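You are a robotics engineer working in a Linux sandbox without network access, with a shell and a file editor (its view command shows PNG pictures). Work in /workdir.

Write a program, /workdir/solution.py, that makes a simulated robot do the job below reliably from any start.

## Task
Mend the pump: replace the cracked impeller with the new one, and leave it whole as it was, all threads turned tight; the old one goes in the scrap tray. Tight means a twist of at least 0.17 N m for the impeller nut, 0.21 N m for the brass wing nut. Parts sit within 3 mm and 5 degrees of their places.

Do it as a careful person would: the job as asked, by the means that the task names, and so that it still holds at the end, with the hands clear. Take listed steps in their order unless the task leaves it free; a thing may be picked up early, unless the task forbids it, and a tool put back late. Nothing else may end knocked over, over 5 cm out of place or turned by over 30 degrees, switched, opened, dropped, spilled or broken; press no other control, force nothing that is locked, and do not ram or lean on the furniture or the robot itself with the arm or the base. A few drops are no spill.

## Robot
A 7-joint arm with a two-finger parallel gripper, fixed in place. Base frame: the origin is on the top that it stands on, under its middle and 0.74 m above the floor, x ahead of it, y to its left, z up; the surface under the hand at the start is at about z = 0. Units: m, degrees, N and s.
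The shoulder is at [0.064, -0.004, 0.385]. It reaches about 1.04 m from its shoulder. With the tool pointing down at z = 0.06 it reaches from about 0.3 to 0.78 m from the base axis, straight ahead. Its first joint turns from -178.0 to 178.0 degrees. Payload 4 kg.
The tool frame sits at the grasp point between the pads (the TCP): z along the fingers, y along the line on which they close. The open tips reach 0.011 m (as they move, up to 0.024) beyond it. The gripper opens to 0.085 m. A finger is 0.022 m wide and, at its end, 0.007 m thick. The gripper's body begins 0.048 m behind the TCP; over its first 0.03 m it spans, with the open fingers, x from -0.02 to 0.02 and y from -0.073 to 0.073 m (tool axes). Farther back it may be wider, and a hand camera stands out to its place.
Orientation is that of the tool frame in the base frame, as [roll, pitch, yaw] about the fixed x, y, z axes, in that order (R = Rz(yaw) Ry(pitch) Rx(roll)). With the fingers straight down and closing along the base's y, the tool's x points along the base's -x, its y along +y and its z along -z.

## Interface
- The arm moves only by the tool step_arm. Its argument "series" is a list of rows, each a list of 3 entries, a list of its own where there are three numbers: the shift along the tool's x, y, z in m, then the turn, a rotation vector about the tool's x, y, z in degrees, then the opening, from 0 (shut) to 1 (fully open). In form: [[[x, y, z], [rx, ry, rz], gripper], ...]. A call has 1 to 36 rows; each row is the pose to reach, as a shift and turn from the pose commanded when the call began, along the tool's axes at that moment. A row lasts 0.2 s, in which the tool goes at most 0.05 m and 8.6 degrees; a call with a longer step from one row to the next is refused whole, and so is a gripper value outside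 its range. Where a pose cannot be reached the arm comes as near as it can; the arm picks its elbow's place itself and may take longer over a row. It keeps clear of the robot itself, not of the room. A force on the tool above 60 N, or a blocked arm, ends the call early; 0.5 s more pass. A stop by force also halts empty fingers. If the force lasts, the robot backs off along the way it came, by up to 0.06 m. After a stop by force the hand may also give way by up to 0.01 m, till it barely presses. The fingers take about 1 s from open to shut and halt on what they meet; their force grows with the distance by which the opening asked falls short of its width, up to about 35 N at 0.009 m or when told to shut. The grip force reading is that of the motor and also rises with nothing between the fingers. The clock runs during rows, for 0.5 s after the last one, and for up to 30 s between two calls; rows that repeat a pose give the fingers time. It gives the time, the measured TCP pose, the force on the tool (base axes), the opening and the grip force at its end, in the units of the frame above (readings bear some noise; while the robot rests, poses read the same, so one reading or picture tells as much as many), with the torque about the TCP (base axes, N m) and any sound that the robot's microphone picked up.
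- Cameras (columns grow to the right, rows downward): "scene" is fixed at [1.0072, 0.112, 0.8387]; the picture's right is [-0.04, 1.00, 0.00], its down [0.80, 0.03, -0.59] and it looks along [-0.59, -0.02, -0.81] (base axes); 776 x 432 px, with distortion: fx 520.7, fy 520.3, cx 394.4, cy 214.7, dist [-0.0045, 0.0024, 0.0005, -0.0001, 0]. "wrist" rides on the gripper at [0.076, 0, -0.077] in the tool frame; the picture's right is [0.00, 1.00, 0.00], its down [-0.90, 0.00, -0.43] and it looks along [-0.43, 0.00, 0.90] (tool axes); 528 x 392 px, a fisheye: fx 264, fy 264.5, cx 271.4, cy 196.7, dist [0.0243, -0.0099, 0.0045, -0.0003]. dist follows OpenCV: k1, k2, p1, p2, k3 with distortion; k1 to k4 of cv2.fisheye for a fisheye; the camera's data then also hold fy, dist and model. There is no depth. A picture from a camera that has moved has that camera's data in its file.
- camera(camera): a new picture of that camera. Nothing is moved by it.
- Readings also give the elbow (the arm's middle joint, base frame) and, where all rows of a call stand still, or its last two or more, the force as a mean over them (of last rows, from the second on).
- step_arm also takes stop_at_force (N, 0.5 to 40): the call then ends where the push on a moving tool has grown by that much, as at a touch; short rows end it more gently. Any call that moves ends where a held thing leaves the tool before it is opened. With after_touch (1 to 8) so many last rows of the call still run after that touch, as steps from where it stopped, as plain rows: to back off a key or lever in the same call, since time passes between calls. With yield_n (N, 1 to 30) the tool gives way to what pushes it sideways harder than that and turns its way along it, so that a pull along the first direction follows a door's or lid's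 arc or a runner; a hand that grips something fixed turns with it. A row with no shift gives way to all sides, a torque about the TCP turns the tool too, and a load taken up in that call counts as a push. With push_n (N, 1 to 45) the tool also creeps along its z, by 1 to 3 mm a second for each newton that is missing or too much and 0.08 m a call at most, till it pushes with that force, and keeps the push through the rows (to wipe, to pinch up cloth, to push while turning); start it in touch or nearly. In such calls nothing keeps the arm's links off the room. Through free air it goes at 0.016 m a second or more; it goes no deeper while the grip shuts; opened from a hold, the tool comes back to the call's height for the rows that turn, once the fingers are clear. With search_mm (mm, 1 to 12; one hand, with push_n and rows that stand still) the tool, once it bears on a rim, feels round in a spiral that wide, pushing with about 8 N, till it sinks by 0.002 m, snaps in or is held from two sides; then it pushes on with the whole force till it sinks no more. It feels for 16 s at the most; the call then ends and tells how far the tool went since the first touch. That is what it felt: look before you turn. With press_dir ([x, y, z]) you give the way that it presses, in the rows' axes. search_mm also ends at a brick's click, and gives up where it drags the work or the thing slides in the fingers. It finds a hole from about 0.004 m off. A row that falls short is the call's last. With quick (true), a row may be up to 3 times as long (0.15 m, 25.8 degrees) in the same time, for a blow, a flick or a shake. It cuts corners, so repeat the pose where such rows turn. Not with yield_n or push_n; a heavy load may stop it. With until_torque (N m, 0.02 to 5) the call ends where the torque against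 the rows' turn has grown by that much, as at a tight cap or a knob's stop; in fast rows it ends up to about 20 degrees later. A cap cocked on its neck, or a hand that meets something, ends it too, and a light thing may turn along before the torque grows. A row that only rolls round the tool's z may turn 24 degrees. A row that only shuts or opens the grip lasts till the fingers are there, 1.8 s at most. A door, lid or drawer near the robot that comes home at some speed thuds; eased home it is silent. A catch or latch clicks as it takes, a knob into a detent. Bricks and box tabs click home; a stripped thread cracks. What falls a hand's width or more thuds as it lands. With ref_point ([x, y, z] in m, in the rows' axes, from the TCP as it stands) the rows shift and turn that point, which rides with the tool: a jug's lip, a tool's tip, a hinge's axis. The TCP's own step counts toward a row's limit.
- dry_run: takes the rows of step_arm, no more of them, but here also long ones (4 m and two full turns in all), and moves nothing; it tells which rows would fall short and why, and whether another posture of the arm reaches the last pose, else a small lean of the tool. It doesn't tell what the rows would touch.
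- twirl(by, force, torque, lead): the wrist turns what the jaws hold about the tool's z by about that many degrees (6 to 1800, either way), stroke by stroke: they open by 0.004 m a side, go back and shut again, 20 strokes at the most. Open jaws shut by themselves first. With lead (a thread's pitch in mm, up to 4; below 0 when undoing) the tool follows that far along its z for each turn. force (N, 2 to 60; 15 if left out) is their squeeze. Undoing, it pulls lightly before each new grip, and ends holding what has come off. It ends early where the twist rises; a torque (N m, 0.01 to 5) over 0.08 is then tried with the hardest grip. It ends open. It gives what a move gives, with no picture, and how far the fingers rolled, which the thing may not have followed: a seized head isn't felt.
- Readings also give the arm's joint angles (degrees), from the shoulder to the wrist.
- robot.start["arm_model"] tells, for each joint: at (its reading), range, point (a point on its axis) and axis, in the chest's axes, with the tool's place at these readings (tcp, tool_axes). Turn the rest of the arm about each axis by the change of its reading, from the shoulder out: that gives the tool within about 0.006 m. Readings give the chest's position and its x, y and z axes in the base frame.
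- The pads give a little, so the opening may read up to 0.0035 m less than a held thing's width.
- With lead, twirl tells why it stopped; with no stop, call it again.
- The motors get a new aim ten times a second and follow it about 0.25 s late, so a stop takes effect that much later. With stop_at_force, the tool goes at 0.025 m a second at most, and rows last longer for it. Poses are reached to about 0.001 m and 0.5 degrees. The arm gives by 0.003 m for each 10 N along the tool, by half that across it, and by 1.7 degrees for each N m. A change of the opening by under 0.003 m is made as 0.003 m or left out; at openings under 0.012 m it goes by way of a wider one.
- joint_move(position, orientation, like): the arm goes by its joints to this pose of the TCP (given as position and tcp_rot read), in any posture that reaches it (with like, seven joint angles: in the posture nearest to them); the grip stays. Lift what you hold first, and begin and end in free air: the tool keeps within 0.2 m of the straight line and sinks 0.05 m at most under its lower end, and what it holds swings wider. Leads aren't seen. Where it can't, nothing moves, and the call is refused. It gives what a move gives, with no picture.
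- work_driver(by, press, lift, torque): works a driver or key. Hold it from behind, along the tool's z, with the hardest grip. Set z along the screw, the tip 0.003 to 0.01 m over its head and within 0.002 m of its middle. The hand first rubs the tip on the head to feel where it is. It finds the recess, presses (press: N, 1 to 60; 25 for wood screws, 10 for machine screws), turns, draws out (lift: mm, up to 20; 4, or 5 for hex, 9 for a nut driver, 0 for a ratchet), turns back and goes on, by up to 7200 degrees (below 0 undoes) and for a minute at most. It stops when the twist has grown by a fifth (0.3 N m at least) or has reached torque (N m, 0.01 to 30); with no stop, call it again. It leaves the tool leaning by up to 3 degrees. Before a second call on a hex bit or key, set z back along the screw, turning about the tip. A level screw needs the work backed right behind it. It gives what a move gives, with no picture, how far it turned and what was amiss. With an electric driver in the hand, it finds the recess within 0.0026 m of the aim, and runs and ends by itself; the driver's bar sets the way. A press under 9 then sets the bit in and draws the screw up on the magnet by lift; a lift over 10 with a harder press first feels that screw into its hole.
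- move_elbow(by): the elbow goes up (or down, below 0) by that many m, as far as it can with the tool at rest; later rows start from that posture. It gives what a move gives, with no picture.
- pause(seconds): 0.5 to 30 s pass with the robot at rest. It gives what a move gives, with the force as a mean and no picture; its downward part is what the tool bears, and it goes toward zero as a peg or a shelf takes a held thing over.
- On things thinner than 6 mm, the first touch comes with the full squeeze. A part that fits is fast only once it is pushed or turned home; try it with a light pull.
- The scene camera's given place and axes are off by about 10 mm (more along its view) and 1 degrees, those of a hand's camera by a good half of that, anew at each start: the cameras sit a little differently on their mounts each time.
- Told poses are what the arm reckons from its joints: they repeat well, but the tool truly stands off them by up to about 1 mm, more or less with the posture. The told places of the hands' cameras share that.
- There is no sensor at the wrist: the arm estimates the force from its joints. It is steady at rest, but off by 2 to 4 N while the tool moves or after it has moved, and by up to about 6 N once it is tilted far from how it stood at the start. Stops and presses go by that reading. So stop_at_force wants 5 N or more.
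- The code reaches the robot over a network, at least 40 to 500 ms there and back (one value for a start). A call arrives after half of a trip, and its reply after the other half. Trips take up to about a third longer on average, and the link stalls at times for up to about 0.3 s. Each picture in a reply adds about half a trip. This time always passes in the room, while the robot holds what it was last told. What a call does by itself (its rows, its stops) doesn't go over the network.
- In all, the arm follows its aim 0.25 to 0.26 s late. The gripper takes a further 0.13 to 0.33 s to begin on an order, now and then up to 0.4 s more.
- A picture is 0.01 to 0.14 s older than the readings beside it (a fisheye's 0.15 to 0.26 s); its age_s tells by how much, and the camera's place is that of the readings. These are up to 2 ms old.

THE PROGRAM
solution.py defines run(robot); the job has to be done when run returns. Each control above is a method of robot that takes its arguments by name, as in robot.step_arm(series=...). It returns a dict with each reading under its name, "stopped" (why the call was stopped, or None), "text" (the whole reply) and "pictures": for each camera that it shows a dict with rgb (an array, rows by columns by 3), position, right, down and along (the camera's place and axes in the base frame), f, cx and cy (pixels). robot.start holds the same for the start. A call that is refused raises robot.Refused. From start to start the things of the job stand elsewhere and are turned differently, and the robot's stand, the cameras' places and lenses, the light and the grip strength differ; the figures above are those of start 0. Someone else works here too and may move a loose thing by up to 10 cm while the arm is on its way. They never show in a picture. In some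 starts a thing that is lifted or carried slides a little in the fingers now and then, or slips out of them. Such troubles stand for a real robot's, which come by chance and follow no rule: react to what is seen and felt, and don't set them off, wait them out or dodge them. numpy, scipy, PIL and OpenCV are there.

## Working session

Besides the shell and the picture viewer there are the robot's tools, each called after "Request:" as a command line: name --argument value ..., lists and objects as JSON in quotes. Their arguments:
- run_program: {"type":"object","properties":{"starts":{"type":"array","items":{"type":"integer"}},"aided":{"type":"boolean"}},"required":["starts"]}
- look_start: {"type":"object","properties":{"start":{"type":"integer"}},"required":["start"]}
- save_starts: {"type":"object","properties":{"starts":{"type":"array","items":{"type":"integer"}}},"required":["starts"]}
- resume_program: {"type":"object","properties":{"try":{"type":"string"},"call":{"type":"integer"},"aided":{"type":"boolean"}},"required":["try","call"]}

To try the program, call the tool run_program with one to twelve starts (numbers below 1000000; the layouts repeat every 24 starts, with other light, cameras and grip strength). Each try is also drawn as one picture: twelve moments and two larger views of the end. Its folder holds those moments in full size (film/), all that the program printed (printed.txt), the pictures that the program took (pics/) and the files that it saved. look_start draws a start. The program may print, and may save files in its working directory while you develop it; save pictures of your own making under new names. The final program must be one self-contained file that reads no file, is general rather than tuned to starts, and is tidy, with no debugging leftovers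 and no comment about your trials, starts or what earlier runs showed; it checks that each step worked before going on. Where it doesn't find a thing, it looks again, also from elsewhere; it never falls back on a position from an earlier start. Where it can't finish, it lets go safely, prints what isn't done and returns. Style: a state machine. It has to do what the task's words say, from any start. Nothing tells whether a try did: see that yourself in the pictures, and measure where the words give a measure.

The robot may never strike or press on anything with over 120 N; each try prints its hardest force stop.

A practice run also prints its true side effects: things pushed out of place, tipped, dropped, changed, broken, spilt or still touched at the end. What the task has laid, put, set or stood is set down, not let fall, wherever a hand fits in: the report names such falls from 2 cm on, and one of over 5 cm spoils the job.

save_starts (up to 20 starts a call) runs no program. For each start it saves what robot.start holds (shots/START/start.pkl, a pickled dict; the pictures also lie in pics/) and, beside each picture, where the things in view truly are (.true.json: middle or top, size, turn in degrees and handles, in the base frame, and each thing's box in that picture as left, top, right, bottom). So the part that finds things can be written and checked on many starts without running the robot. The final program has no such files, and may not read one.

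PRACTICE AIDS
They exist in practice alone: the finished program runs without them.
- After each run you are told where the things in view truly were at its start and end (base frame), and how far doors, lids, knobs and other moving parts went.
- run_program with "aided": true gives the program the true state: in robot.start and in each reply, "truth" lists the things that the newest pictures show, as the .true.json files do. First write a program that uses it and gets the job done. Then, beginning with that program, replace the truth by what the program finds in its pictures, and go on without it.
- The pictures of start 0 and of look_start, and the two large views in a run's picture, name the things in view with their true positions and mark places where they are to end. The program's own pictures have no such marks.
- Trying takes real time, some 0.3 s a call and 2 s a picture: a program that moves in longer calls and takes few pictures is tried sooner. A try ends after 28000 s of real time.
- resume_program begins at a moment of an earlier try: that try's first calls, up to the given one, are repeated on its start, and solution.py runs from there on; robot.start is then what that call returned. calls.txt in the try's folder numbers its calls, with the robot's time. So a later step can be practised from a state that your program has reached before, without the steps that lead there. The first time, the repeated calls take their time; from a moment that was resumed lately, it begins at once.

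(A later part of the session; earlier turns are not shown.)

```bash
cd /workdir && sed -n 255,292p dev/40_job.py; cat dev/35_room.py
```

```text
                state = getattr(self, state)()
            except (Trouble, ValueError, self.robot.Refused) as trouble:
                troubles.append(str(trouble))
                print(f"Trouble in {state}: {trouble}")
                log('TROUBLE', state, trouble, self.hand.time)  # DEV
                if not isinstance(trouble, Trouble): log(__import__('traceback').format_exc())  # DEV
                hopeless = len(troubles) >= MOST_TROUBLES or troubles[-MOST_ALIKE:] == [str(trouble)] * MOST_ALIKE
                state = "give_up" if hopeless else "recover"

    # -------- states

    def survey(self):
        self.eye.survey()
        return "next_step"

    def next_step(self):
        self.eye.check_pump()
        self.eye.tidy_views = self.eye.pump_views
        return self.steps[0][0] if self.steps else "inspect"

    def strip(self):
        """Takes the part off the pump and stands it on the bench."""
        if self.part.fitted:
            self.take_off(self.part)
            self.park()
        self.stand_up(self.part)
        return self.step_done()

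    def scrap(self):
        """Sets the old impeller down in the tray."""
        old, tray = self.part, self.tray
        self.locate(tray)
        if old.fitted:
            self.take_off(old)
        else:
            self.grasp(old, self.stand_up(old))
        height = TRAY_FLOOR + old.kind.handling.height
        self.set_down(at(tray.pose.place, height), self.hand.bearing(tray.pose.place))
# ---------------------------------------------------------------- room to move

MAP_RADIUS, MAP_CELL = 0.45, 0.01
PARKING_RADIUS = 0.21
PUMP_LEEWAY = 0.043                 # how far the pump may be slid from where it stood
PUMP_SLIDES, PUSH_GIVE = (0.012, 0.025, 0.04), 0.01     # lengths of such a slide, and how far the arm gives in it
GRASP_PITCHES, RELEASE_PITCHES = np.arange(-45, 61, 15), np.arange(-60, 91, 15)

# A way to take hold of a part, and the pitch at which it is set down again.
Lift = namedtuple("Lift", "place heading pitch opening gap release")
Push = namedtuple("Push", "start end heading pitch")
Load = namedtuple("Load", "part pose lift")       # what the hand holds, with its pose in the tool's frame


def tip_depth(opening):
    """How far the fingertips reach beyond the TCP."""
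    return np.sqrt(0.0571 ** 2 - (opening / 2 - 0.005) ** 2) - 0.0331


def hand_balls(opening):
    """The hand and the wrist as balls (x, y, z, radius) in the tool's frame."""
    half, tip = opening / 2, tip_depth(opening)
    side = [(x, half + y, tip, 0) for x in (-0.011, 0.011) for y in (0, 0.007)]
    side += [(x, half + 0.0035, tip - z, 0.0035) for x in (-0.0075, 0, 0.0075) for z in (0.0035, 0.011, 0.02, 0.03)]
    side += [(0, half + 0.011, tip - 0.03, 0.011), (0, half + 0.014, tip - 0.046, 0.014),
             (0, half / 2 + 0.036, -0.045, 0.016), (0, 0.05, -0.068, 0.023), (0.055, 0.03, -0.17, 0.03)]
    body = [(0, 0, -0.07, 0.022), (0, 0, -0.1, 0.042), (0, 0, -0.135, 0.042), (0.083, 0, -0.09, 0.027),
            (-0.052, 0, -0.1, 0.02), (0, 0, -0.18, 0.05), (0, 0, -0.245, 0.05), (0, 0, -WRIST_LENGTH, 0.06)]
    return np.vstack([side, np.array(side) * [1, -1, 1, 1], body])


def part_balls(kind, pose):
    points = put(np.vstack([solid[::max(1, len(solid) // 24)] for solid in kind.shape]), pose)
    return np.column_stack([points, np.zeros(len(points))])


def depth_below(balls, pitch):
    """How far balls in the tool's frame reach below the TCP at this pitch."""
    pitch = np.radians(pitch)[..., None]
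    return (balls[..., 2] * np.cos(pitch) - balls[..., 0] * np.sin(pitch) + balls[..., 3]).max(axis=-1)


def carried(balls, rots, places):
    return np.einsum("nij,bj->nbi", rots, balls[:, :3]) + places[:, None]


def distance(points, solids):
    """How far these points lie outside all the convex solids, at the least."""
    flat, nearest = points.reshape(-1, 3).T.copy(), np.ones(points.size // 3)
    for solid in solids:
        gap = np.maximum(solid.min(axis=0)[:, None] - flat, flat - solid.max(axis=0)[:, None]).max(axis=0)
        near = gap < np.minimum(nearest, 0.08)
        if near.any():
            faces = np.unique(ConvexHull(solid).equations.round(5), axis=0)
            gap[near] = np.maximum(gap[near], (faces[:, :3] @ flat[:, near] + faces[:, 3:]).max(axis=0))
        nearest = np.minimum(nearest, gap)
    return nearest.reshape(points.shape[:-1])


class Room:
    """A map of the bench round the pump, with the tall things on it that are no part of the job; plans grips."""

    def __init__(self, hand, centre, views):
        self.hand, self.centre = hand, centre
        self.cells = at_height(grid(centre, MAP_RADIUS, MAP_CELL), 0)
        patch, count = ndimage.label(self.covered(views))
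        dark = ndimage.sum(self.share(views, "dark") > 0.5, patch, np.arange(count + 1))
        self.walls = ndimage.binary_fill_holes((dark[patch] > 15) & (patch > 0))
        self.shunned = np.zeros_like(self.walls)

    def share(self, views, colour):
        """For each cell, how much of that colour the views show there; not a number where none shows it."""
        clear = np.array([sample(view.clear, view.project(self.cells)) for view in views])
        shade = np.array([sample(view.shade[colour], view.project(self.cells)) for view in views])
        return np.where(clear.sum(axis=0) > 0.5, (clear * shade).sum(axis=0) / (clear.sum(axis=0) + 1e-6), np.nan)

    def covered(self, views):
        return ndimage.binary_opening(self.share(views, "bench") < 0.4, np.ones((3, 3)))

    def shun(self, place):
        self.shunned |= apart(self.cells, place) < 0.04

    def distance_to(self, marked, points):
        """How far these points lie from the marked cells, as seen from above; below 0 among them."""
        if not marked.any():
            return np.ones(points.shape[:-1])
        signed = (ndimage.distance_transform_edt(~marked) - ndimage.distance_transform_edt(marked)) * MAP_CELL
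        return sample(signed, (points[..., 1::-1] - self.cells[0, 0, 1::-1]) / MAP_CELL)

    def wall_distance(self, place):
        return self.distance_to(self.walls, place[None])[0]

    def clearance(self, balls, rots, places, solids, from_above=True):
        """The least gap round the hand in each of these poses, and as it comes straight down to them.

        The map shows more of a tall thing than stands there, so a pose that overlaps it a little is only the last choice.
        """
        centres, radii = carried(balls, rots, places), balls[:, 3]
        if from_above:
            solids = [np.vstack([solid, solid - 0.2 * UP]) for solid in solids]
        walls = np.maximum(self.distance_to(self.walls, centres), centres[..., 2] - HIGH_Z + 0.03) - radii
        return np.minimum(distance(centres, solids) - radii, np.maximum(walls, 0.004 + 0.07 * walls)).min(axis=1)

    def plain_lift(self, part, solids, suits=lambda heading: True, least=0.004):
        """The usual grip of a standing part, from the heading with the most room; None if there is none."""
        handling = part.kind.handling
        place = part.pose.place + handling.height * UP
        middle = self.hand.bearing(place)
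        headings = self.hand.handy(place, yaw_of(part.pose) + handling.turn, handling.period)
        headings = [heading for heading in headings + handling.period * np.arange(-9, 10)
                    if abs(heading - middle) <= WRIST_TURN and suits(heading)]
        rots, places = tool_axes(headings, 0), np.tile(place, (len(headings), 1))
        room = self.clearance(hand_balls(handling.opening), rots, places, solids) * self.hand.at_ease(rots, places)
        best = np.argmax((room > least) + np.minimum(room, 0.025) - 5e-5 * np.abs(np.array(headings) - middle))
        return Lift(place, headings[best], 0, handling.opening, handling.gap, 0) if room[best] > least else None

    def righting_lift(self, part, solids):
        """The cost and the grip by which tipping the hand brings a part that lies anyhow nearest to standing."""
        plans = [(np.inf, None)]
        for spot in part.kind.handling.holds:
            directions = spot.directions @ part.pose.rot.T
            slopes = np.abs(directions[:, 2])
            level = directions[slopes <= min(slopes.min() + 0.03, 0.45)]
            if len(level):
                plans += self.lifts_at(part, spot, level, solids)
        return min(plans, key=lambda plan: plan[0])

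    def lifts_at(self, part, spot, directions, solids):
        """The best lifts by this hold, with their costs."""
        middle, gap = put(spot.middle, part.pose), spot.width * np.linalg.norm(directions[0, :2])
        tip, shut = tip_depth(gap), hand_balls(gap + 0.005)
        which, side, pitch, shift, depth = np.array(list(itertools.product(
            range(len(directions)), (-90, 90), GRASP_PITCHES, (-0.006, 0, 0.006), (0.005, 0.011)))).T
        across = directions[which.astype(int)]
        headings = self.hand.handy(middle, bearing_of(across.T) + side)
        rots = tool_axes(headings, pitch)
        places = middle - rots[..., 0] * shift[:, None] - rots[..., 2] * (tip - depth)[:, None]
        floor = max(np.vstack(part.solids())[:, 2].min(), 0)
        places[:, 2] = np.maximum(places[:, 2], floor + 0.001 + depth_below(hand_balls(gap), pitch))
        touches = [np.einsum("nij,ni->nj", rots, middle + end * across * spot.width / 2 - places) for end in (-1, 1)]
        purchase = np.min([np.minimum(tip - touch[:, 2], 0.011 - np.abs(touch[:, 0])) for touch in touches], axis=0)
        keep = (purchase > 0.0003) & self.hand.at_ease(rots, places)
        keep &= np.abs(headings - self.hand.bearing(middle)) <= WRIST_LIMIT
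        keep &= (np.abs(across[:, 2]) < 0.2) | (np.abs(pitch) <= 30)
        keep[keep] = (distance(carried(shut, rots[keep], places[keep]), part.solids()) > shut[:, 3] - 0.001).all(axis=1)
        if not keep.any():
            return
        rots, places, headings, pitch, purchase = (x[keep] for x in (rots, places, headings, pitch, purchase))
        costs = self.release_costs(part, rots, places, hand_balls(gap + 0.022))
        cost = costs.min(axis=1) + 0.25 * np.abs(pitch) - 4000 * np.minimum(purchase, 0.005)
        shut_room = np.min([self.clearance(hand_balls(gap + spare), rots, places, solids) for spare in (0, 0.01)], axis=0)
        for spare in (0.022, 0.01):
            hand = hand_balls(gap + spare)
            room = np.minimum(shut_room, self.clearance(hand, rots, places, solids))
            free = (room > 0.001) & (self.clearance(hand, rots, places, part.solids()) > 0.001)
            total = np.where(free, cost - 4000 * np.minimum(room, 0.012) - 2000 * spare, np.inf)
            k = np.argmin(total)
            yield total[k], Lift(places[k], headings[k], pitch[k], gap + spare, gap, RELEASE_PITCHES[costs[k].argmin()])

    @staticmethod
    def release_costs(part, rots, places, hand):
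        """For each grip and each pitch: how badly the part would lie, and how far it would tip or fall to get there."""
        balls = part_balls(part.kind, part.pose)
        held = np.einsum("nij,nbi->nbj", rots, balls[:, :3] - places[:, None])
        held, axis = np.concatenate([held, 0 * held[..., :1]], axis=-1), part.pose.rot[:, 2] @ rots
        lying = np.array([tip for _, tip in part.kind.rests[1:]])
        costs = []
        for pitch in RELEASE_PITCHES:
            tilt = np.degrees(np.arccos(np.clip(axis @ tool_axes(0, pitch)[2], -1, 1)))
            rest = lying[np.abs(tilt[:, None] - lying).argmin(axis=1)] * (tilt > part.kind.handling.topples)
            fall = np.maximum(depth_below(hand, pitch) + 0.002 - depth_below(held, pitch), 0)
            costs.append(60 * (rest > 0) + 0.6 * rest + 0.8 * np.abs(tilt - rest) + 0.25 * abs(pitch)
                         + 2500 * fall + 1000 * (fall > 0.012))
        return np.column_stack(costs)

    def shove(self, part, solids):
        """How the shut fingers best push a part out into the open; None if they cannot."""
        hand, corners, middle = hand_balls(0), np.vstack(part.solids()), part.middle()
        way, turn, pitch, run_up, length = np.array(list(itertools.product(
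            range(0, 360, 10), range(0, 360, 30), (-30, -15, 0, 15, 30, 45, 60), (0.02, 0.05), (0.025, 0.05, 0.08)))).T
        ways, headings = at_height(unit(way).T, 0), self.hand.handy(middle, way + turn)
        rots = tool_axes(headings, pitch)
        toes = rots[..., 2] * tip_depth(0) - rots[..., 0] * 0.011 * np.sign(pitch)[:, None]
        behind = ((middle - corners) @ ways.T).max(axis=0) + run_up
        starts = middle - toes - ways * behind[:, None]
        starts[:, 2] = max(corners[:, 2].min(), 0) + 0.003 + depth_below(hand, pitch)
        ends, goals = starts + ways * (run_up + length - 0.008)[:, None], middle + ways * length[:, None]
        trail = np.linspace(middle, goals, 7)
        space = np.min([distance(trail, solids), self.distance_to(self.walls, trail), self.hand.reach(trail) - TOOL_NEAR],
                       axis=0)
        keep = (space.min(axis=0) > np.minimum(space[0], part.kind.radius) - 0.001) & (space[-1] > space[0] + 0.003)
        keep &= self.hand.at_ease(rots, starts) & self.hand.at_ease(rots, ends)
        keep &= np.abs(headings - self.hand.bearing(middle)) <= WRIST_LIMIT
        keep &= apart(goals, self.centre) < max(PARKING_RADIUS, apart(middle, self.centre))
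        room = np.where(keep, 0.008, -1)
        for places, things in ((starts, solids + part.solids()), (ends, solids)):
            room[keep] = np.minimum(room[keep], self.clearance(hand, rots[keep], places[keep], things))
            keep = room > -0.001
        for places in np.linspace(starts, ends, 8)[1:-1]:
            room[keep] = np.minimum(room[keep], self.clearance(hand, rots[keep], places[keep], solids, False))
        k = np.argmax((room > -0.001) + space[-1] + 8 * room - 0.2 * run_up - 1e-4 * np.abs(pitch) - 0.01 * (turn % 90 > 0))
        return Push(starts[k], ends[k], headings[k], pitch[k]) if room[k] > -0.001 else None

    def pump_shove(self, pump, part, solids, others):
        """How the shut fingers best push the pump's foot away from a part and clear of others; None if they cannot."""
        hand, away = hand_balls(0), bearing_of(pump.place - part.middle())
        swerve, pitch, length = np.array(list(itertools.product(range(-90, 91, 10), (30, 45, 60), PUMP_SLIDES))).T
        ways, headings = at_height(unit(away + swerve).T, 0), self.hand.handy(pump.place, away + swerve)
        rots, goals = tool_axes(headings, pitch), pump.place + ways * length[:, None]
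        ahead = tip_depth(0) * np.sin(np.radians(pitch)) + 0.011 * np.cos(np.radians(pitch))
        touches = pump.place - ways * (MOTOR.radius + ahead)[:, None]
        touches[:, 2] = 0.002 + depth_below(hand, pitch)
        starts, ends = touches - 0.015 * ways, touches + ways * (length + PUSH_GIVE)[:, None]
        room = np.min([self.clearance(hand, rots, starts, solids), self.clearance(hand, rots, ends, others),
                       self.clearance(hand[hand[:, 2] < 0], rots, touches, solids, False) + 0.003,
                       np.minimum(distance(goals, others), self.distance_to(self.walls, goals)) - 0.075], axis=0)
        keep = (room > 0.002) & self.hand.at_ease(rots, starts) & self.hand.at_ease(rots, ends)
        keep &= np.abs(headings - self.hand.bearing(pump.place)) <= WRIST_LIMIT
        keep &= apart(goals, self.centre) < max(PUMP_LEEWAY, apart(pump.place, self.centre))
        k = np.argmax(keep + apart(goals, part.middle()) + np.minimum(room, 0.01))
        return Push(starts[k], ends[k], headings[k], pitch[k]) if keep[k] else None

    def parking(self, load, views, solids, pump):
        """Where the TCP is when the load stands on bare bench near the pump, and its heading there; None if there is no room."""
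        part, pitch = part_balls(load.part.kind, load.pose), load.lift.release
        hand, covered = hand_balls(load.lift.opening), self.covered(views) | self.walls | self.shunned
        spots = self.cells[::2, ::2].reshape(-1, 3)
        spots = spots[(apart(spots, pump) < PARKING_RADIUS) & (np.abs(self.hand.reach(spots) - 0.5) < 0.18)]
        spots = spots[np.minimum(distance(spots, solids), self.distance_to(covered, spots)) > load.part.kind.radius]
        if not len(spots):
            return None
        turns = np.arange(-120, 121, 30)
        spots, turns = np.repeat(spots, len(turns), axis=0), np.tile(turns, len(spots))
        headings = bearing_of((spots[:, :2] - self.hand.shoulder).T) + turns
        rots = tool_axes(headings, pitch)
        places = spots - rots @ put(load.part.kind.height / 2 * UP, load.pose)
        places[:, 2] = max(depth_below(part, pitch), depth_below(hand_balls(load.lift.gap), pitch) + 0.001)
        footprint = carried(part, rots, places) * [1, 1, 0]
        space = np.minimum(distance(footprint + 0.005 * UP, solids), self.distance_to(covered, footprint)).min(axis=1)
        room = self.clearance(hand, rots, places, solids)
        score = np.minimum(space, 0.05) + 2 * np.minimum(room, 0.025) - 0.1 * apart(spots, self.hand.pos)
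        score -= 2e-5 * np.abs(turns)
        score[(space < 0.008) | (room < 0.004) | ~self.hand.at_ease(rots, places)] = -np.inf
        possible = np.flatnonzero(np.isfinite(score))
        if not len(possible):
            return None

        def worth(k):
            """The part is laid so that the next grip can take it, or right it if it will not stand yet."""
            laid = Thing(load.part.kind)
            laid.pose = Pose(rots[k] @ load.pose.rot, places[k] + rots[k] @ load.pose.place)
            if tilt_of(laid.pose) > laid.kind.handling.topples:
                return score[k] - 0.001 * min(self.righting_lift(laid, solids)[0], 500)
            laid.pose = upright(spots[k], 0, yaw_of(laid.pose))
            return score[k] - (self.plain_lift(laid, solids, least=0.01) is None)

        choices = [np.argmax(np.where(turns == turn, score - 0.3 * np.abs(apart(spots, pump) - ring), -np.inf))
                   for turn in np.unique(turns) for ring in (0.15, 0.2)]
        best = max(choices + list(possible[::len(possible) // 24 + 1]), key=worth)
        return places[best], headings[best]
```

```bash
cd /workdir && cat dev/10_head.py dev/15_shapes.py dev/20_hand.py
```

```text
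"""Mends the drain pump: strips it, swaps the impeller, builds it up again and tightens it.

Lengths are in metres and angles in degrees, in the robot's base frame. A part's own frame has
its origin in the middle of its foot; the pump's x runs along its studs.
"""
import copy
import itertools
from collections import namedtuple
from contextlib import contextmanager, suppress

import cv2
import numpy as np
from scipy import ndimage
from scipy.spatial import ConvexHull
from scipy.spatial.transform import Rotation

FULL_OPEN = 0.085
SHOULDER_Z = 0.385
WRIST_LENGTH = 0.31
ARM_NEAR, ARM_FAR = 0.25, 0.715     # span from shoulder to wrist that the arm is asked for
TOOL_NEAR = 0.22                    # the tool comes down to the bench no nearer to the base than this
WRIST_TURN, WRIST_LIMIT = 135, 165  # how far the wrist turns from the middle of its range, as a rule and at most
OVER_PUMP_Z = 0.142                 # what is carried stays above this
TRAVEL_Z = 0.21                     # the empty hand clears the pump at this height
HIGH_Z = 0.32                       # and at this one all that stands on the bench
POSTURE_Z = 0.38                    # here the arm may change its posture
GIVE_PER_NM = 1.7                   # degrees by which the arm gives to a twist
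UP = np.array([0, 0, 1.0])


class Trouble(Exception):
    """A step did not go as it should."""


def wrap(angle, period=360.0):
    return (angle + period / 2) % period - period / 2


def unit(heading):
    return np.array([np.cos(np.radians(heading)), np.sin(np.radians(heading))])


def bearing_of(vector):
    return np.degrees(np.arctan2(vector[1], vector[0]))


def at(xy, z):
    return np.array([xy[0], xy[1], z], float)


def apart(one, other):
    """The distance between places, as seen from above."""
    return np.linalg.norm(one[..., :2] - other[..., :2], axis=-1)


# ---------------------------------------------------------------- the things

Pose = namedtuple("Pose", "rot place")
Piece = namedtuple("Piece", "solids colour side_up", defaults=[None])
Kind = namedtuple("Kind", "name shape pieces radius height period rests handling", defaults=[None])
# The plain grip of a standing part: the TCP's height over its foot, the gap that the fingers read, their opening on
# the way in, and the headings (turn + n * period) that suit. Below the tilt `topples` the part falls on its foot.
Handling = namedtuple("Handling", "height gap opening turn period topples holds thread")
Hold = namedtuple("Hold", "middle directions width")
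# `play` is the turn that a nut surely runs freely; it is tightened to `twist`, and is tight from `least` on.
Thread = namedtuple("Thread", "pitch start opening play least twist")


def spin(axes, angles):
    return Rotation.from_euler(axes, angles, degrees=True).as_matrix()


def upright(xy, z, yaw):
    return Pose(spin("z", yaw), at(xy, z))


def put(points, pose):
    return np.asarray(points) @ pose.rot.T + pose.place


def yaw_of(pose):
    return bearing_of(pose.rot[:, 0])


def tilt_of(pose):
    return np.degrees(np.arccos(np.clip(pose.rot[2, 2], -1, 1)))


def drum(radius, low, high, x=0.0, y=0.0, sides=40):
    """The corners of an upright round bar; this and the other shapes are given in millimetres."""
    ring = unit(np.arange(sides) * 360 / sides).T * radius + [x, y]
    return np.vstack([np.column_stack([ring, np.full(sides, z)]) for z in (low, high)]) / 1000


def pipe(radius, start, end, x, z):
    return drum(radius, start, end, x, z, 20)[:, [0, 2, 1]]


def plate(corners, thickness):
    return np.array([[x, y, z] for x, z in corners for y in (-thickness / 2, thickness / 2)]) / 1000


def face(radius, z, colour, side_up):
    return Piece([drum(radius, z, z)[:40]], colour, side_up)


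def hold(middle, directions, width):
    return Hold(np.array(middle) / 1000, np.array(directions, float), width / 1000)


def box(x, y, width, depth, height):
    return plate([(x + dx * width / 2, z) for dx in (-1, 1) for z in (0, height)], depth) + [0, y / 1000, 0]


WING_PLATE = np.array([(5, 1), (12, 5), (15.7, 11.5), (15.4, 17.8), (12.2, 19.8), (8.4, 17.5)])
WING_SHAPE = [drum(7.8, 0, 10, sides=20), plate(WING_PLATE, 3.4), plate(WING_PLATE * [-1, 1], 3.4)]
MOTOR_SHAPE = [drum(56, 0, 20), drum(48, 0, 75), drum(51, 68.5, 78), pipe(7, 40, 71.5, 0, 10),
               np.vstack([drum(11, 68.5, 78, x, sides=20) for x in (-62, 62)])]
HOUSING_SHAPE = [drum(47, 0, 29), drum(22, 0, 52), pipe(12.3, -20, -81.5, 16, 14.5),
                 drum(10.6, 0, 32, -62, sides=20), drum(10.6, 0, 32, 62, sides=20),
                 plate([(-60, 0), (60, 0), (60, 25.5), (-60, 25.5)], 14.4)]
IMPELLER_SHAPE = [drum(28, 0, 3), drum(11, 0, 25, sides=20), np.vstack([drum(24, 0, 7), drum(11, 0, 17)])]
NUT_SHAPE = [drum(12, 3, 15), drum(7.5, 0, 15, sides=20)]
TRAY_SHAPE = [np.vstack([drum(10, 0, 32, x, y, 12) for x in (-59, 59) for y in (-43, 43)])]
TRAY_RIM = [box(x, 0, 6, 110, 32) for x in (-67, 67)] + [box(0, y, 140, 6, 32) for y in (-52, 52)]
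PINS = [drum(3, 78, 121, x, sides=12) for x in (-62, 62)] + [drum(7.5, 78, 124, sides=12)]
STUDS = np.array([[-0.062, 0, 0.110], [0.062, 0, 0.110]])
FLANGE_Z, LID_Z, TRAY_FLOOR = 0.078, 0.107, 0.004
CLOSED_SHAPE = MOTOR_SHAPE + [solid + FLANGE_Z * UP for solid in HOUSING_SHAPE]

ROUND_Z = [at(unit(angle), 0) for angle in np.arange(0, 180, 7.5)]
ROUND_Y = np.array(ROUND_Z)[:, [0, 2, 1]]
WING_HANDLING = Handling(0.0345, 0.0036, 0.042, 0, 180, 35,
                         [hold((0, 0, 14.5), [(1, 0, 0)], 31), hold((0, 0, 16), [(0, 1, 0)], 3.6),
                          hold((0, 0, 3), [(0, 1, 0)], 15.6), hold((0, 0, 9.5), [(0, 0, 1)], 19)],
                         Thread(0.001, 0.116, 0.042, 2040, 0.21, 0.33))
NUT_HANDLING = Handling(0.0275, 0.0236, 0.05, 0, 15, 31,
                        [hold((0, 0, 9), ROUND_Z, 24), hold((0, 0, 7.5), [(0, 0, 1)], 15)],
                        Thread(0.00125, 0.116, 0.034, 2250, 0.17, 0.24))
HOUSING_HANDLING = Handling(0.057, 0.0422, 0.072, 0, 15, 50,
                            [hold((0, 0, 44), ROUND_Z, 44), hold((16, -68, 14.5), ROUND_Y, 24.6)]
                            + [hold((x, 0, 16), [(0, 1, 0)], 21.2) for x in (-62, 62)], None)
IMPELLER_HANDLING = Handling(0.040, 0.0218, 0.05, 30, 60, 61,
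                             [hold((0, 0, 22), ROUND_Z, 23), hold((0, 0, 1.5), ROUND_Z, 56)], None)

# The ways in which a thing can lie: turned about its own z, then tipped about x.
STANDING = [(0, 0)]
IMPELLER_BORES = [face(6.5, 25, "hole", 1), face(6.0, 0, "hole", -1)]
MOTOR = Kind("motor", MOTOR_SHAPE, [Piece(MOTOR_SHAPE, "dark")], 0.056, 0.078, 360, STANDING)
CLOSED = Kind("closed pump", CLOSED_SHAPE, [Piece(CLOSED_SHAPE, "dark")], 0.056, 0.13, 360, STANDING)
PUMP = CLOSED._replace(pieces=CLOSED.pieces + [Piece([s + stud for s in WING_SHAPE for stud in STUDS], "brass")])
TRAY = Kind("scrap tray", TRAY_RIM, [Piece(TRAY_SHAPE, "red")], 0.06, 0.032, 180, STANDING)
WING = Kind("wing nut", WING_SHAPE, [Piece(WING_SHAPE, "brass")], 0.01, 0.02, 180,
            STANDING + [(22, 90), (-22, 90), (0, 122), (0, 180)], WING_HANDLING)
HOUSING = Kind("housing", HOUSING_SHAPE, [Piece(HOUSING_SHAPE, "dark")], 0.047, 0.052, 360,
               STANDING + [(0, 180), (-17, 159), (39, 144)] + [(turn, 90) for turn in (-144, -60, 48, 144)],
               HOUSING_HANDLING)
NUT = Kind("impeller nut", NUT_SHAPE, [face(12, 15, "grey", 1), face(12, 3, "grey", -1), Piece(NUT_SHAPE, "grey", 0),
                                       face(4.2, 15, "hole", 1), face(4.6, 0, "hole", -1)],
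           0.012, 0.015, 15, STANDING + [(0, 90), (0, 180)], NUT_HANDLING)
NEW = Kind("new impeller", IMPELLER_SHAPE, [Piece(IMPELLER_SHAPE, "grey")] + IMPELLER_BORES, 0.028, 0.025, 60,
           STANDING + [(0, 141), (0, 180)], IMPELLER_HANDLING)
OLD = NEW._replace(name="cracked impeller", pieces=[Piece(IMPELLER_SHAPE, "brass")] + IMPELLER_BORES)


class Thing:
    """A thing of the job: its seat in the pump's frame, whether it is on it, and where it was last known to be."""

    def __init__(self, kind, seat=None, fitted=False):
        self.kind, self.seat, self.fitted = kind, seat, fitted
        self.pose = None

    def solids(self):
        return [] if self.pose is None else [put(solid, self.pose) for solid in self.kind.shape]

    def middle(self):
        return put(self.kind.height / 2 * UP, self.pose)


# ---------------------------------------------------------------- the arm

Aim = namedtuple("Aim", "place heading pitch rot opening")


def tool_axes(heading, pitch):
    return spin("z", heading) @ np.diag([1.0, -1.0, -1.0]) @ spin("y", pitch)


class Hand:
    """Moves the tool by place, heading (the direction of its x) and pitch (fingers from down toward the heading)."""

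    def __init__(self, robot):
        self.robot = robot
        start = robot.start
        self.shoulder = np.array(start["chest position"][:2]) + start["arm_model"]["point"][0][:2]
        self.note(start)
        self.opening, self.pitch = min(self.gap, FULL_OPEN), 0.0
        self.balked = []
        self.resync()

    def note(self, reply):
        self.pos = np.array(reply["position"], float)
        self.rot = Rotation.from_euler("xyz", reply["tcp_rot"], degrees=True).as_matrix()
        self.gap = reply["finger_gap"]
        self.twist = reply["wrist_torque"][2]
        self.joints = reply["joint angles"]
        trace(self, reply)  # DEV
        return reply

    def resync(self, near=None):
        """Takes the measured pose as the commanded one."""
        near = self.bearing(self.pos) + self.joints[6] if near is None else near
        self.aim, self.aim_rot = self.pos.copy(), self.rot.copy()
        self.heading = near + wrap(bearing_of(self.rot[:, 1]) + 90 - near)

    def bearing(self, place):
        """The heading at which the wrist is in the middle of its range."""
        return bearing_of(place[:2] - self.shoulder)

    def reach(self, place):
        return apart(place, self.shoulder)

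    def handy(self, place, heading, period=360.0, about=0.0):
        """The equal of this heading that lies nearest the middle of the wrist's range."""
        middle = self.bearing(place) + about
        return middle + wrap(heading - middle, period)

    def lean(self, wrist):
        """Degrees by which the fingers must swing outward (below 0: inward) to bring this wrist within reach."""
        r = self.reach(wrist)
        far = np.sqrt(np.maximum(ARM_FAR ** 2 - (wrist[..., 2] - SHOULDER_Z) ** 2, 0.1))
        return np.degrees(np.arcsin(np.clip((r - np.clip(r, ARM_NEAR, far)) / WRIST_LENGTH, -0.7, 0.7)))

    def at_ease(self, rots, places):
        """Which of these tool poses the arm takes without leaning, its elbow well up, and has not failed at."""
        wrists = places - WRIST_LENGTH * rots[..., 2]
        nearest = np.interp(rots[..., 2, 2], [-1, -0.5], [ARM_NEAR, 0.38])
        fine = (self.lean(wrists) == 0) & (self.reach(wrists) > nearest) & (self.reach(places) > TOOL_NEAR)
        for rot, place in self.balked:
            fine &= (apart(places, place) > 0.02) | (np.linalg.norm(rots - rot, axis=(-1, -2)) > 0.5)
        return fine

    @contextmanager
    def attempt(self, place, heading, pitch):
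        """A pose at which the work runs into trouble is not planned again."""
        self.balked.append(Pose(tool_axes(heading, pitch), place))
        yield
        self.balked.pop()

    def attitude(self, place, heading, pitch=0.0):
        rot = tool_axes(heading, pitch)
        wrist = place - WRIST_LENGTH * rot[:, 2]
        return Rotation.from_rotvec(at(unit(self.bearing(wrist) - 90), 0) * self.lean(wrist), True).as_matrix() @ rot

    def path(self, start, place, heading, pitch, step, turn):
        """Poses along the straight line from a pose on, no farther apart than asked."""
        first, last = np.append(start.place, start[1:3]), np.append(place, [heading, pitch])
        slip = Rotation.from_matrix(self.attitude(*start[:3]).T @ start.rot).as_rotvec()
        count = int(max(1, np.ceil(np.linalg.norm(place - start.place) / step),
                        np.ceil(abs(heading - start.heading) / turn - 1e-6)))
        while True:
            poses = []
            for share in np.arange(1, count + 1) / count:
                *xyz, h, p = first + share * (last - first)
                rot = self.attitude(np.array(xyz), h, p) @ Rotation.from_rotvec((1 - share) * slip).as_matrix()
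                poses.append(Aim(np.array(xyz), h, p, rot, start.opening))
            widest = max(Rotation.from_matrix(a.rot.T @ b.rot).magnitude() for a, b in zip([start] + poses, poses))
            if np.degrees(widest) < max(turn, 7.5) + 1 or count > 300:
                return poses
            count += 1 + count // 4

    def commanded(self):
        return Aim(self.aim, self.heading, self.pitch, self.aim_rot, self.opening)

    def rows(self, poses):
        return [[(self.aim_rot.T @ (pose.place - self.aim)).tolist(),
                 Rotation.from_matrix(self.aim_rot.T @ pose.rot).as_rotvec(degrees=True).tolist(),
                 pose.opening / FULL_OPEN] for pose in poses]

    def follow(self, poses, **guard):
        """Runs through these poses, one a row; False if a guard ended it early."""
        for k in range(0, len(poses), 36):
            part = poses[k:k + 36]
            reply = self.note(self.robot.step_arm(series=self.rows(part), **guard))
            if reply["stopped"] or "out of reach" in reply["text"]:
                self.ended_early(reply, part, guard)
                return False
            self.aim, self.heading, self.pitch, self.aim_rot, self.opening = part[-1]
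        return True

    def move(self, place=None, heading=None, pitch=None, step=0.04, turn=7.5, rest=0, free=True, **guard):
        """Goes there in a straight line and stays for `rest` rows; False if a guard ended it early.

        `free` says that nothing holds the tool, so that its measured pose may correct the reckoned one.
        """
        place = self.aim if place is None else np.array(place, float)
        poses = self.path(self.commanded(), place, self.heading if heading is None else heading,
                          self.pitch if pitch is None else pitch, step, turn)
        if not self.follow(poses + poses[-1:] * rest, **guard):
            return False
        if free:
            self.settle()
        return True

    def settle(self):
        self.aim = self.aim + 0.3 * (self.pos - self.aim)
        drift = Rotation.from_matrix(self.aim_rot.T @ self.rot).as_rotvec()
        self.aim_rot = self.aim_rot @ Rotation.from_rotvec(0.3 * drift).as_matrix()

    def strokes(self, turns, pitch, opening, turn=22.6):
        """Turns a nut by these angles (anticlockwise from above), going back by half a turn between them.

        The fingers begin round the nut and end shut on it. A None among the angles only goes back.
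        """
        poses = [self.commanded()]
        for k, angle in enumerate(turns):
            if k:
                back = -180 * np.sign(turns[-1])
                poses.append(poses[-1]._replace(opening=opening))
                poses += self.path(poses[-1], poses[-1].place, poses[-1].heading + back, 0, 1, 22.6)
            if angle:
                poses.append(poses[-1]._replace(opening=0.0))
                lead = np.array([0, 0, pitch * angle / 360])
                poses += self.path(poses[-1], poses[-1].place + lead, poses[-1].heading + angle, 0, 1, turn)
                poses.append(poses[-1])
        self.follow(poses[1:])

    def ended_early(self, reply, poses, guard):
        """Works out the commanded pose after a stop; a stop that no guard asked for is trouble."""
        place, heading = poses[-1][:2]
        start, first, poses = self.aim, self.heading, [self.commanded()] + poses
        row = np.argmin([np.linalg.norm(pose.rot - self.rot) + 10 * np.linalg.norm(pose.place - self.pos)
                         for pose in poses])
        self.pitch = poses[row].pitch
        self.resync(poses[row].heading)
        if "out of reach" in reply["text"]:
            back = poses[max(row - 3, 0)]
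            self.note(self.robot.step_arm(series=self.rows(self.path(self.commanded(), *back[:3], 0.03, 7.5)[:36])))
            self.pitch = back.pitch
            self.resync(back.heading)
            raise Trouble("the arm does not reach there")
        if not (guard and "asked" in reply["stopped"]):
            raise Trouble("the move ended early: " + reply["stopped"].split(";")[0])
        if abs(heading - first) > 1:
            share = (self.heading - first) / (heading - first)
        else:
            share = (self.pos - start) @ (place - start) / max((place - start) @ (place - start), 1e-10)
        share = np.clip(share, 0, 1)
        self.aim, self.heading = start + share * (place - start), first + share * (heading - first)
        self.aim_rot = self.attitude(self.aim, self.heading, self.pitch)

    def roll(self, degrees, rise=0.0, turn=20.0, **guard):
        """Turns about the vertical, anticlockwise from above, in touch with the work."""
        return self.move(self.aim + [0, 0, rise], self.heading + degrees, turn=turn, free=False, **guard)

    def grip(self, opening):
        self.opening = opening
        self.note(self.robot.step_arm(series=[[[0, 0, 0], [0, 0, 0], opening / FULL_OPEN]]))
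        return self.gap

    def rise(self, z, step=0.02):
        if self.aim[2] < z - 0.001:
            self.move(at(self.aim, z), step=step)

    def withdraw(self):
        """Draws the empty hand up clear of the work, turning the fingers downward on the last stretch."""
        self.rise(TRAVEL_Z - 0.04)
        self.move(self.aim + 0.04 * UP, pitch=0.0)

    def travel(self, place, heading, z=TRAVEL_Z, step=0.04):
        """Up to this height at least, across with the fingers pointing down, and down to it."""
        self.rise(z)
        if self.pitch:
            self.move(pitch=0.0)
        if self.aim[2] > z + 0.02:
            self.move(at(place, self.aim[2]), heading, step=step)
        self.move(at(place, z), heading, step=step, rest=2)

    def line_up(self, place):
        """Comes to rest at a place in free air, taking out what the arm fell short by."""
        self.move(place, step=0.02, rest=1)
        if np.linalg.norm((place - self.pos)[:2]) > 0.0004:
            self.move(self.aim + 0.7 * at(place - self.pos, 0), rest=1, free=False)

    def feel_down(self, z, force=5.0, step=0.0025):
        """Lowers the tool to z or till it rests on something; True if it does."""
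        for _ in range(6):
            before = self.pos[2]
            if self.move(at(self.aim, z), step=step, free=False, stop_at_force=force):
                return False
            if before - self.pos[2] < 0.0008:
                break
        return True

    def comes_free(self):
        """Pulls lightly on the gripped nut: does it lift? If not, the tool goes back."""
        aim, before = self.aim, self.pos[2]
        self.move(aim + [0, 0, 0.005], step=0.001, free=False, stop_at_force=6.0)
        if self.pos[2] - before > 0.003:
            return True
        self.move(aim, free=False)
        return False

    def weigh_twist(self, opening):
        """Lets go of a nut: the twist that was on it, by the fall of the torque or the arm's spring, whichever is less."""
        twist, rot = self.twist, self.rot
        self.grip(opening)
        sprung = Rotation.from_matrix(rot @ self.rot.T).as_rotvec(degrees=True)[2]
        log('    twist', twist - self.twist, sprung / GIVE_PER_NM, self.pos[2])  # DEV
        return min(twist - self.twist, sprung / GIVE_PER_NM)

    def tidy_posture(self, place, heading):
        """Goes high up and then by the joints to over a place, with the elbow up and the wrist unwound, if there is a way."""
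        place, bearing = at(place, POSTURE_Z), self.bearing(place)
        turns = Rotation.from_matrix(self.attitude(place, heading)).as_euler("xyz", degrees=True)
        like = [float(bearing), 25.0, 0.0, 100.0, 0.0, 55.0, float(heading - bearing)]
        self.rise(POSTURE_Z)
        with suppress(self.robot.Refused):
            self.note(self.robot.joint_move(position=place.tolist(), orientation=turns.tolist(), like=like))
            self.pitch = 0.0
            self.resync(heading)

    def awkwardness(self):
        """Degrees by which the elbow has swung too far out, or the wrist flipped over."""
        off_middle = self.joints[6] - (self.heading - self.bearing(self.pos))
        return max(abs(self.joints[2]) - 55, abs(self.joints[4]) - 70, abs(off_middle) - 60)
```

```bash
cd /workdir && ls runs/030_start171 runs/030_start171/film | head -50; tail -60 runs/030_start171/printed.txt | cut -c1-220
```

```text
runs/030_start171:
001_v.pkl
002_v.pkl
003_v.pkl
004_v.pkl
005_v.pkl
006_v.pkl
007_v.pkl
008_v.pkl
009_v.pkl
010_v.pkl
011_v.pkl
012_v.pkl
013_v.pkl
014_v.pkl
015_v.pkl
016_v.pkl
017_v.pkl
018_v.pkl
019_v.pkl
020_v.pkl
021_v.pkl
022_v.pkl
023_v.pkl
024_v.pkl
025_v.pkl
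026_v.pkl
027_v.pkl
028_v.pkl
029_v.pkl
030_v.pkl
031_v.pkl
032_v.pkl
033_v.pkl
034_v.pkl
035_v.pkl
036_v.pkl
037_v.pkl
038_v.pkl
039_v.pkl
040_v.pkl
041_v.pkl
042_v.pkl
043_v.pkl
044_v.pkl
045_v.pkl
046_v.pkl
047_v.pkl
048_v.pkl
049_v.pkl
Not done: scrap the cracked impeller, build the new impeller, build the impeller nut, build the housing, build the wing nut, build the wing nut
```

```bash
cd /workdir && ls runs/030_start171 | grep -v pkl; ls runs | tail -30; cat dev/dbg.py | head -60; cat dev/rebuild.py
```

```text
calls.txt
film
film.png
log.txt
pics
printed.txt
solution.py
trace.txt
028_start156
028_start157
028_start158
028_start159
028_start160
028_start161
029_start153
029_start154
029_start156
029_start158
029_start162
029_start163
029_start164
029_start165
029_start166
029_start167
029_start168
029_start169
030_start156
030_start158
030_start163
030_start164
030_start167
030_start168
030_start169
030_start170
030_start171
030_start172
030_start173
030_start176
import pickle as _pk, time as _tm
_N = [0]
_TRUTH = []
def trace(hand, reply):
    hand.time = reply['time']
    known=('time','position','tcp_rot','contact_force','wrist_torque','finger_gap','gripper_force','joint angles','elbow','chest','joints allow','mean force','truth','taken')
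    ex=[l for l in reply['text'].split('\n') if not l.startswith(known) and 'as much as was asked' not in l and 'amount asked' not in l]
    if ex: log('   !!', reply['time'], ' | '.join(ex)[:300])
    with open('trace.txt','a') as f: print(reply['time'],reply['position'],reply['tcp_rot'],reply['contact_force'],reply['wrist_torque'],reply['finger_gap'],reply['gripper_force'],reply['joint angles'],(reply['stopped'] or '')[:60],file=f)
def dump(tag, reply, extra=None):
    _N[0]+=1
    r=dict(reply); r['extra']=extra
    _pk.dump(r,open(f'{_N[0]:03d}_{tag}.pkl','wb'))
    _TRUTH[:]=reply.get('truth',[])
    return reply
def log(*a):
    with open('log.txt','a') as f: print(*[np.round(x,4) if isinstance(x,(np.ndarray,float,np.floating)) else x for x in a],file=f)
_NAMES={'wing nut':'brass wing nut','housing':'pump housing','new impeller':'impeller','scrap tray':'scrap tray inside'}
def report(eye, thing, seen):
    m=thing.middle(); ts=[t for t in _TRUTH if t['name']==_NAMES.get(thing.kind.name,thing.kind.name)]
    if thing.kind is HOUSING: m=put([0,-0.017,0.026],thing.pose)
    s=''
    if ts:
        t=min(ts,key=lambda t:np.linalg.norm(np.array(t.get('centre',t.get('top')))-m))
        s='ERR %s yaw %.0f truetilt %s'%(np.round((m-t.get('centre',t.get('top')))*1000),wrap(yaw_of(thing.pose)-t['yaw'],thing.kind.period),t.get('tilt'))
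    log('  found#%d'%_N[0],thing.kind.name,m,'tilt %.0f q%.2f'%(tilt_of(thing.pose),seen.quality),'fitted' if thing.fitted else '',s)
# rebuilds the Eye of a logged run offline: job=rebuild('026_start132')
exec(open('/workdir/dev/off.py').read())
import re
def trace(*a): pass
def log(*a): pass
def report(*a): pass
for f in ('20_hand','35_room','40_job'): exec(open(f'/workdir/dev/{f}.py').read())
class R:
    def __init__(s,o): s.start=o
def rebuild(run):
    d='/workdir/runs/'+run
    l=[x for x in open(d+'/log.txt') if x.startswith('survey')][-1]
    place=np.array(re.search(r'\[(.*?)\]',l).group(1).split(),float); yaw=float(l.split(']')[1].split()[0])
    fs=sorted(glob.glob(d+'/*_v.pkl'))
    o=load(sorted(glob.glob('/workdir/shots/*/start.pkl'))[0])
    job=Job(R(o)); eye=job.eye; eye.mount[:]=load(fs[7])['extra']
    views=[view(f,eye.mount) for f in fs[1:7]]
    eye.map_bench(upright(place,0,yaw),views)
    job.views=lambda *ns:[view(d+f'/{n:03d}_v.pkl',eye.mount) for n in ns]
    job.eye.pump_views=job.views(8,9); job.survey_views=views
    return job
def tcp_of(v):
    y=v.axes[:,0]; z=-.43*v.axes[:,1]+.903*v.axes[:,2]; x=np.cross(y,z); return v.place-.076*x+.077*z
def over(run,job,P,r=.01):
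    out=[]
    for f in sorted(glob.glob('/workdir/runs/'+run+'/*_v.pkl')):
        p=load(f)['pictures']['wrist']; v=type('V',(),dict(place=np.array(p['position']),axes=np.column_stack([p[k] for k in ('right','down','along')])))
        if apart(tcp_of(v),P)<r: out.append(int(os.path.basename(f)[:3]))
    return out
```

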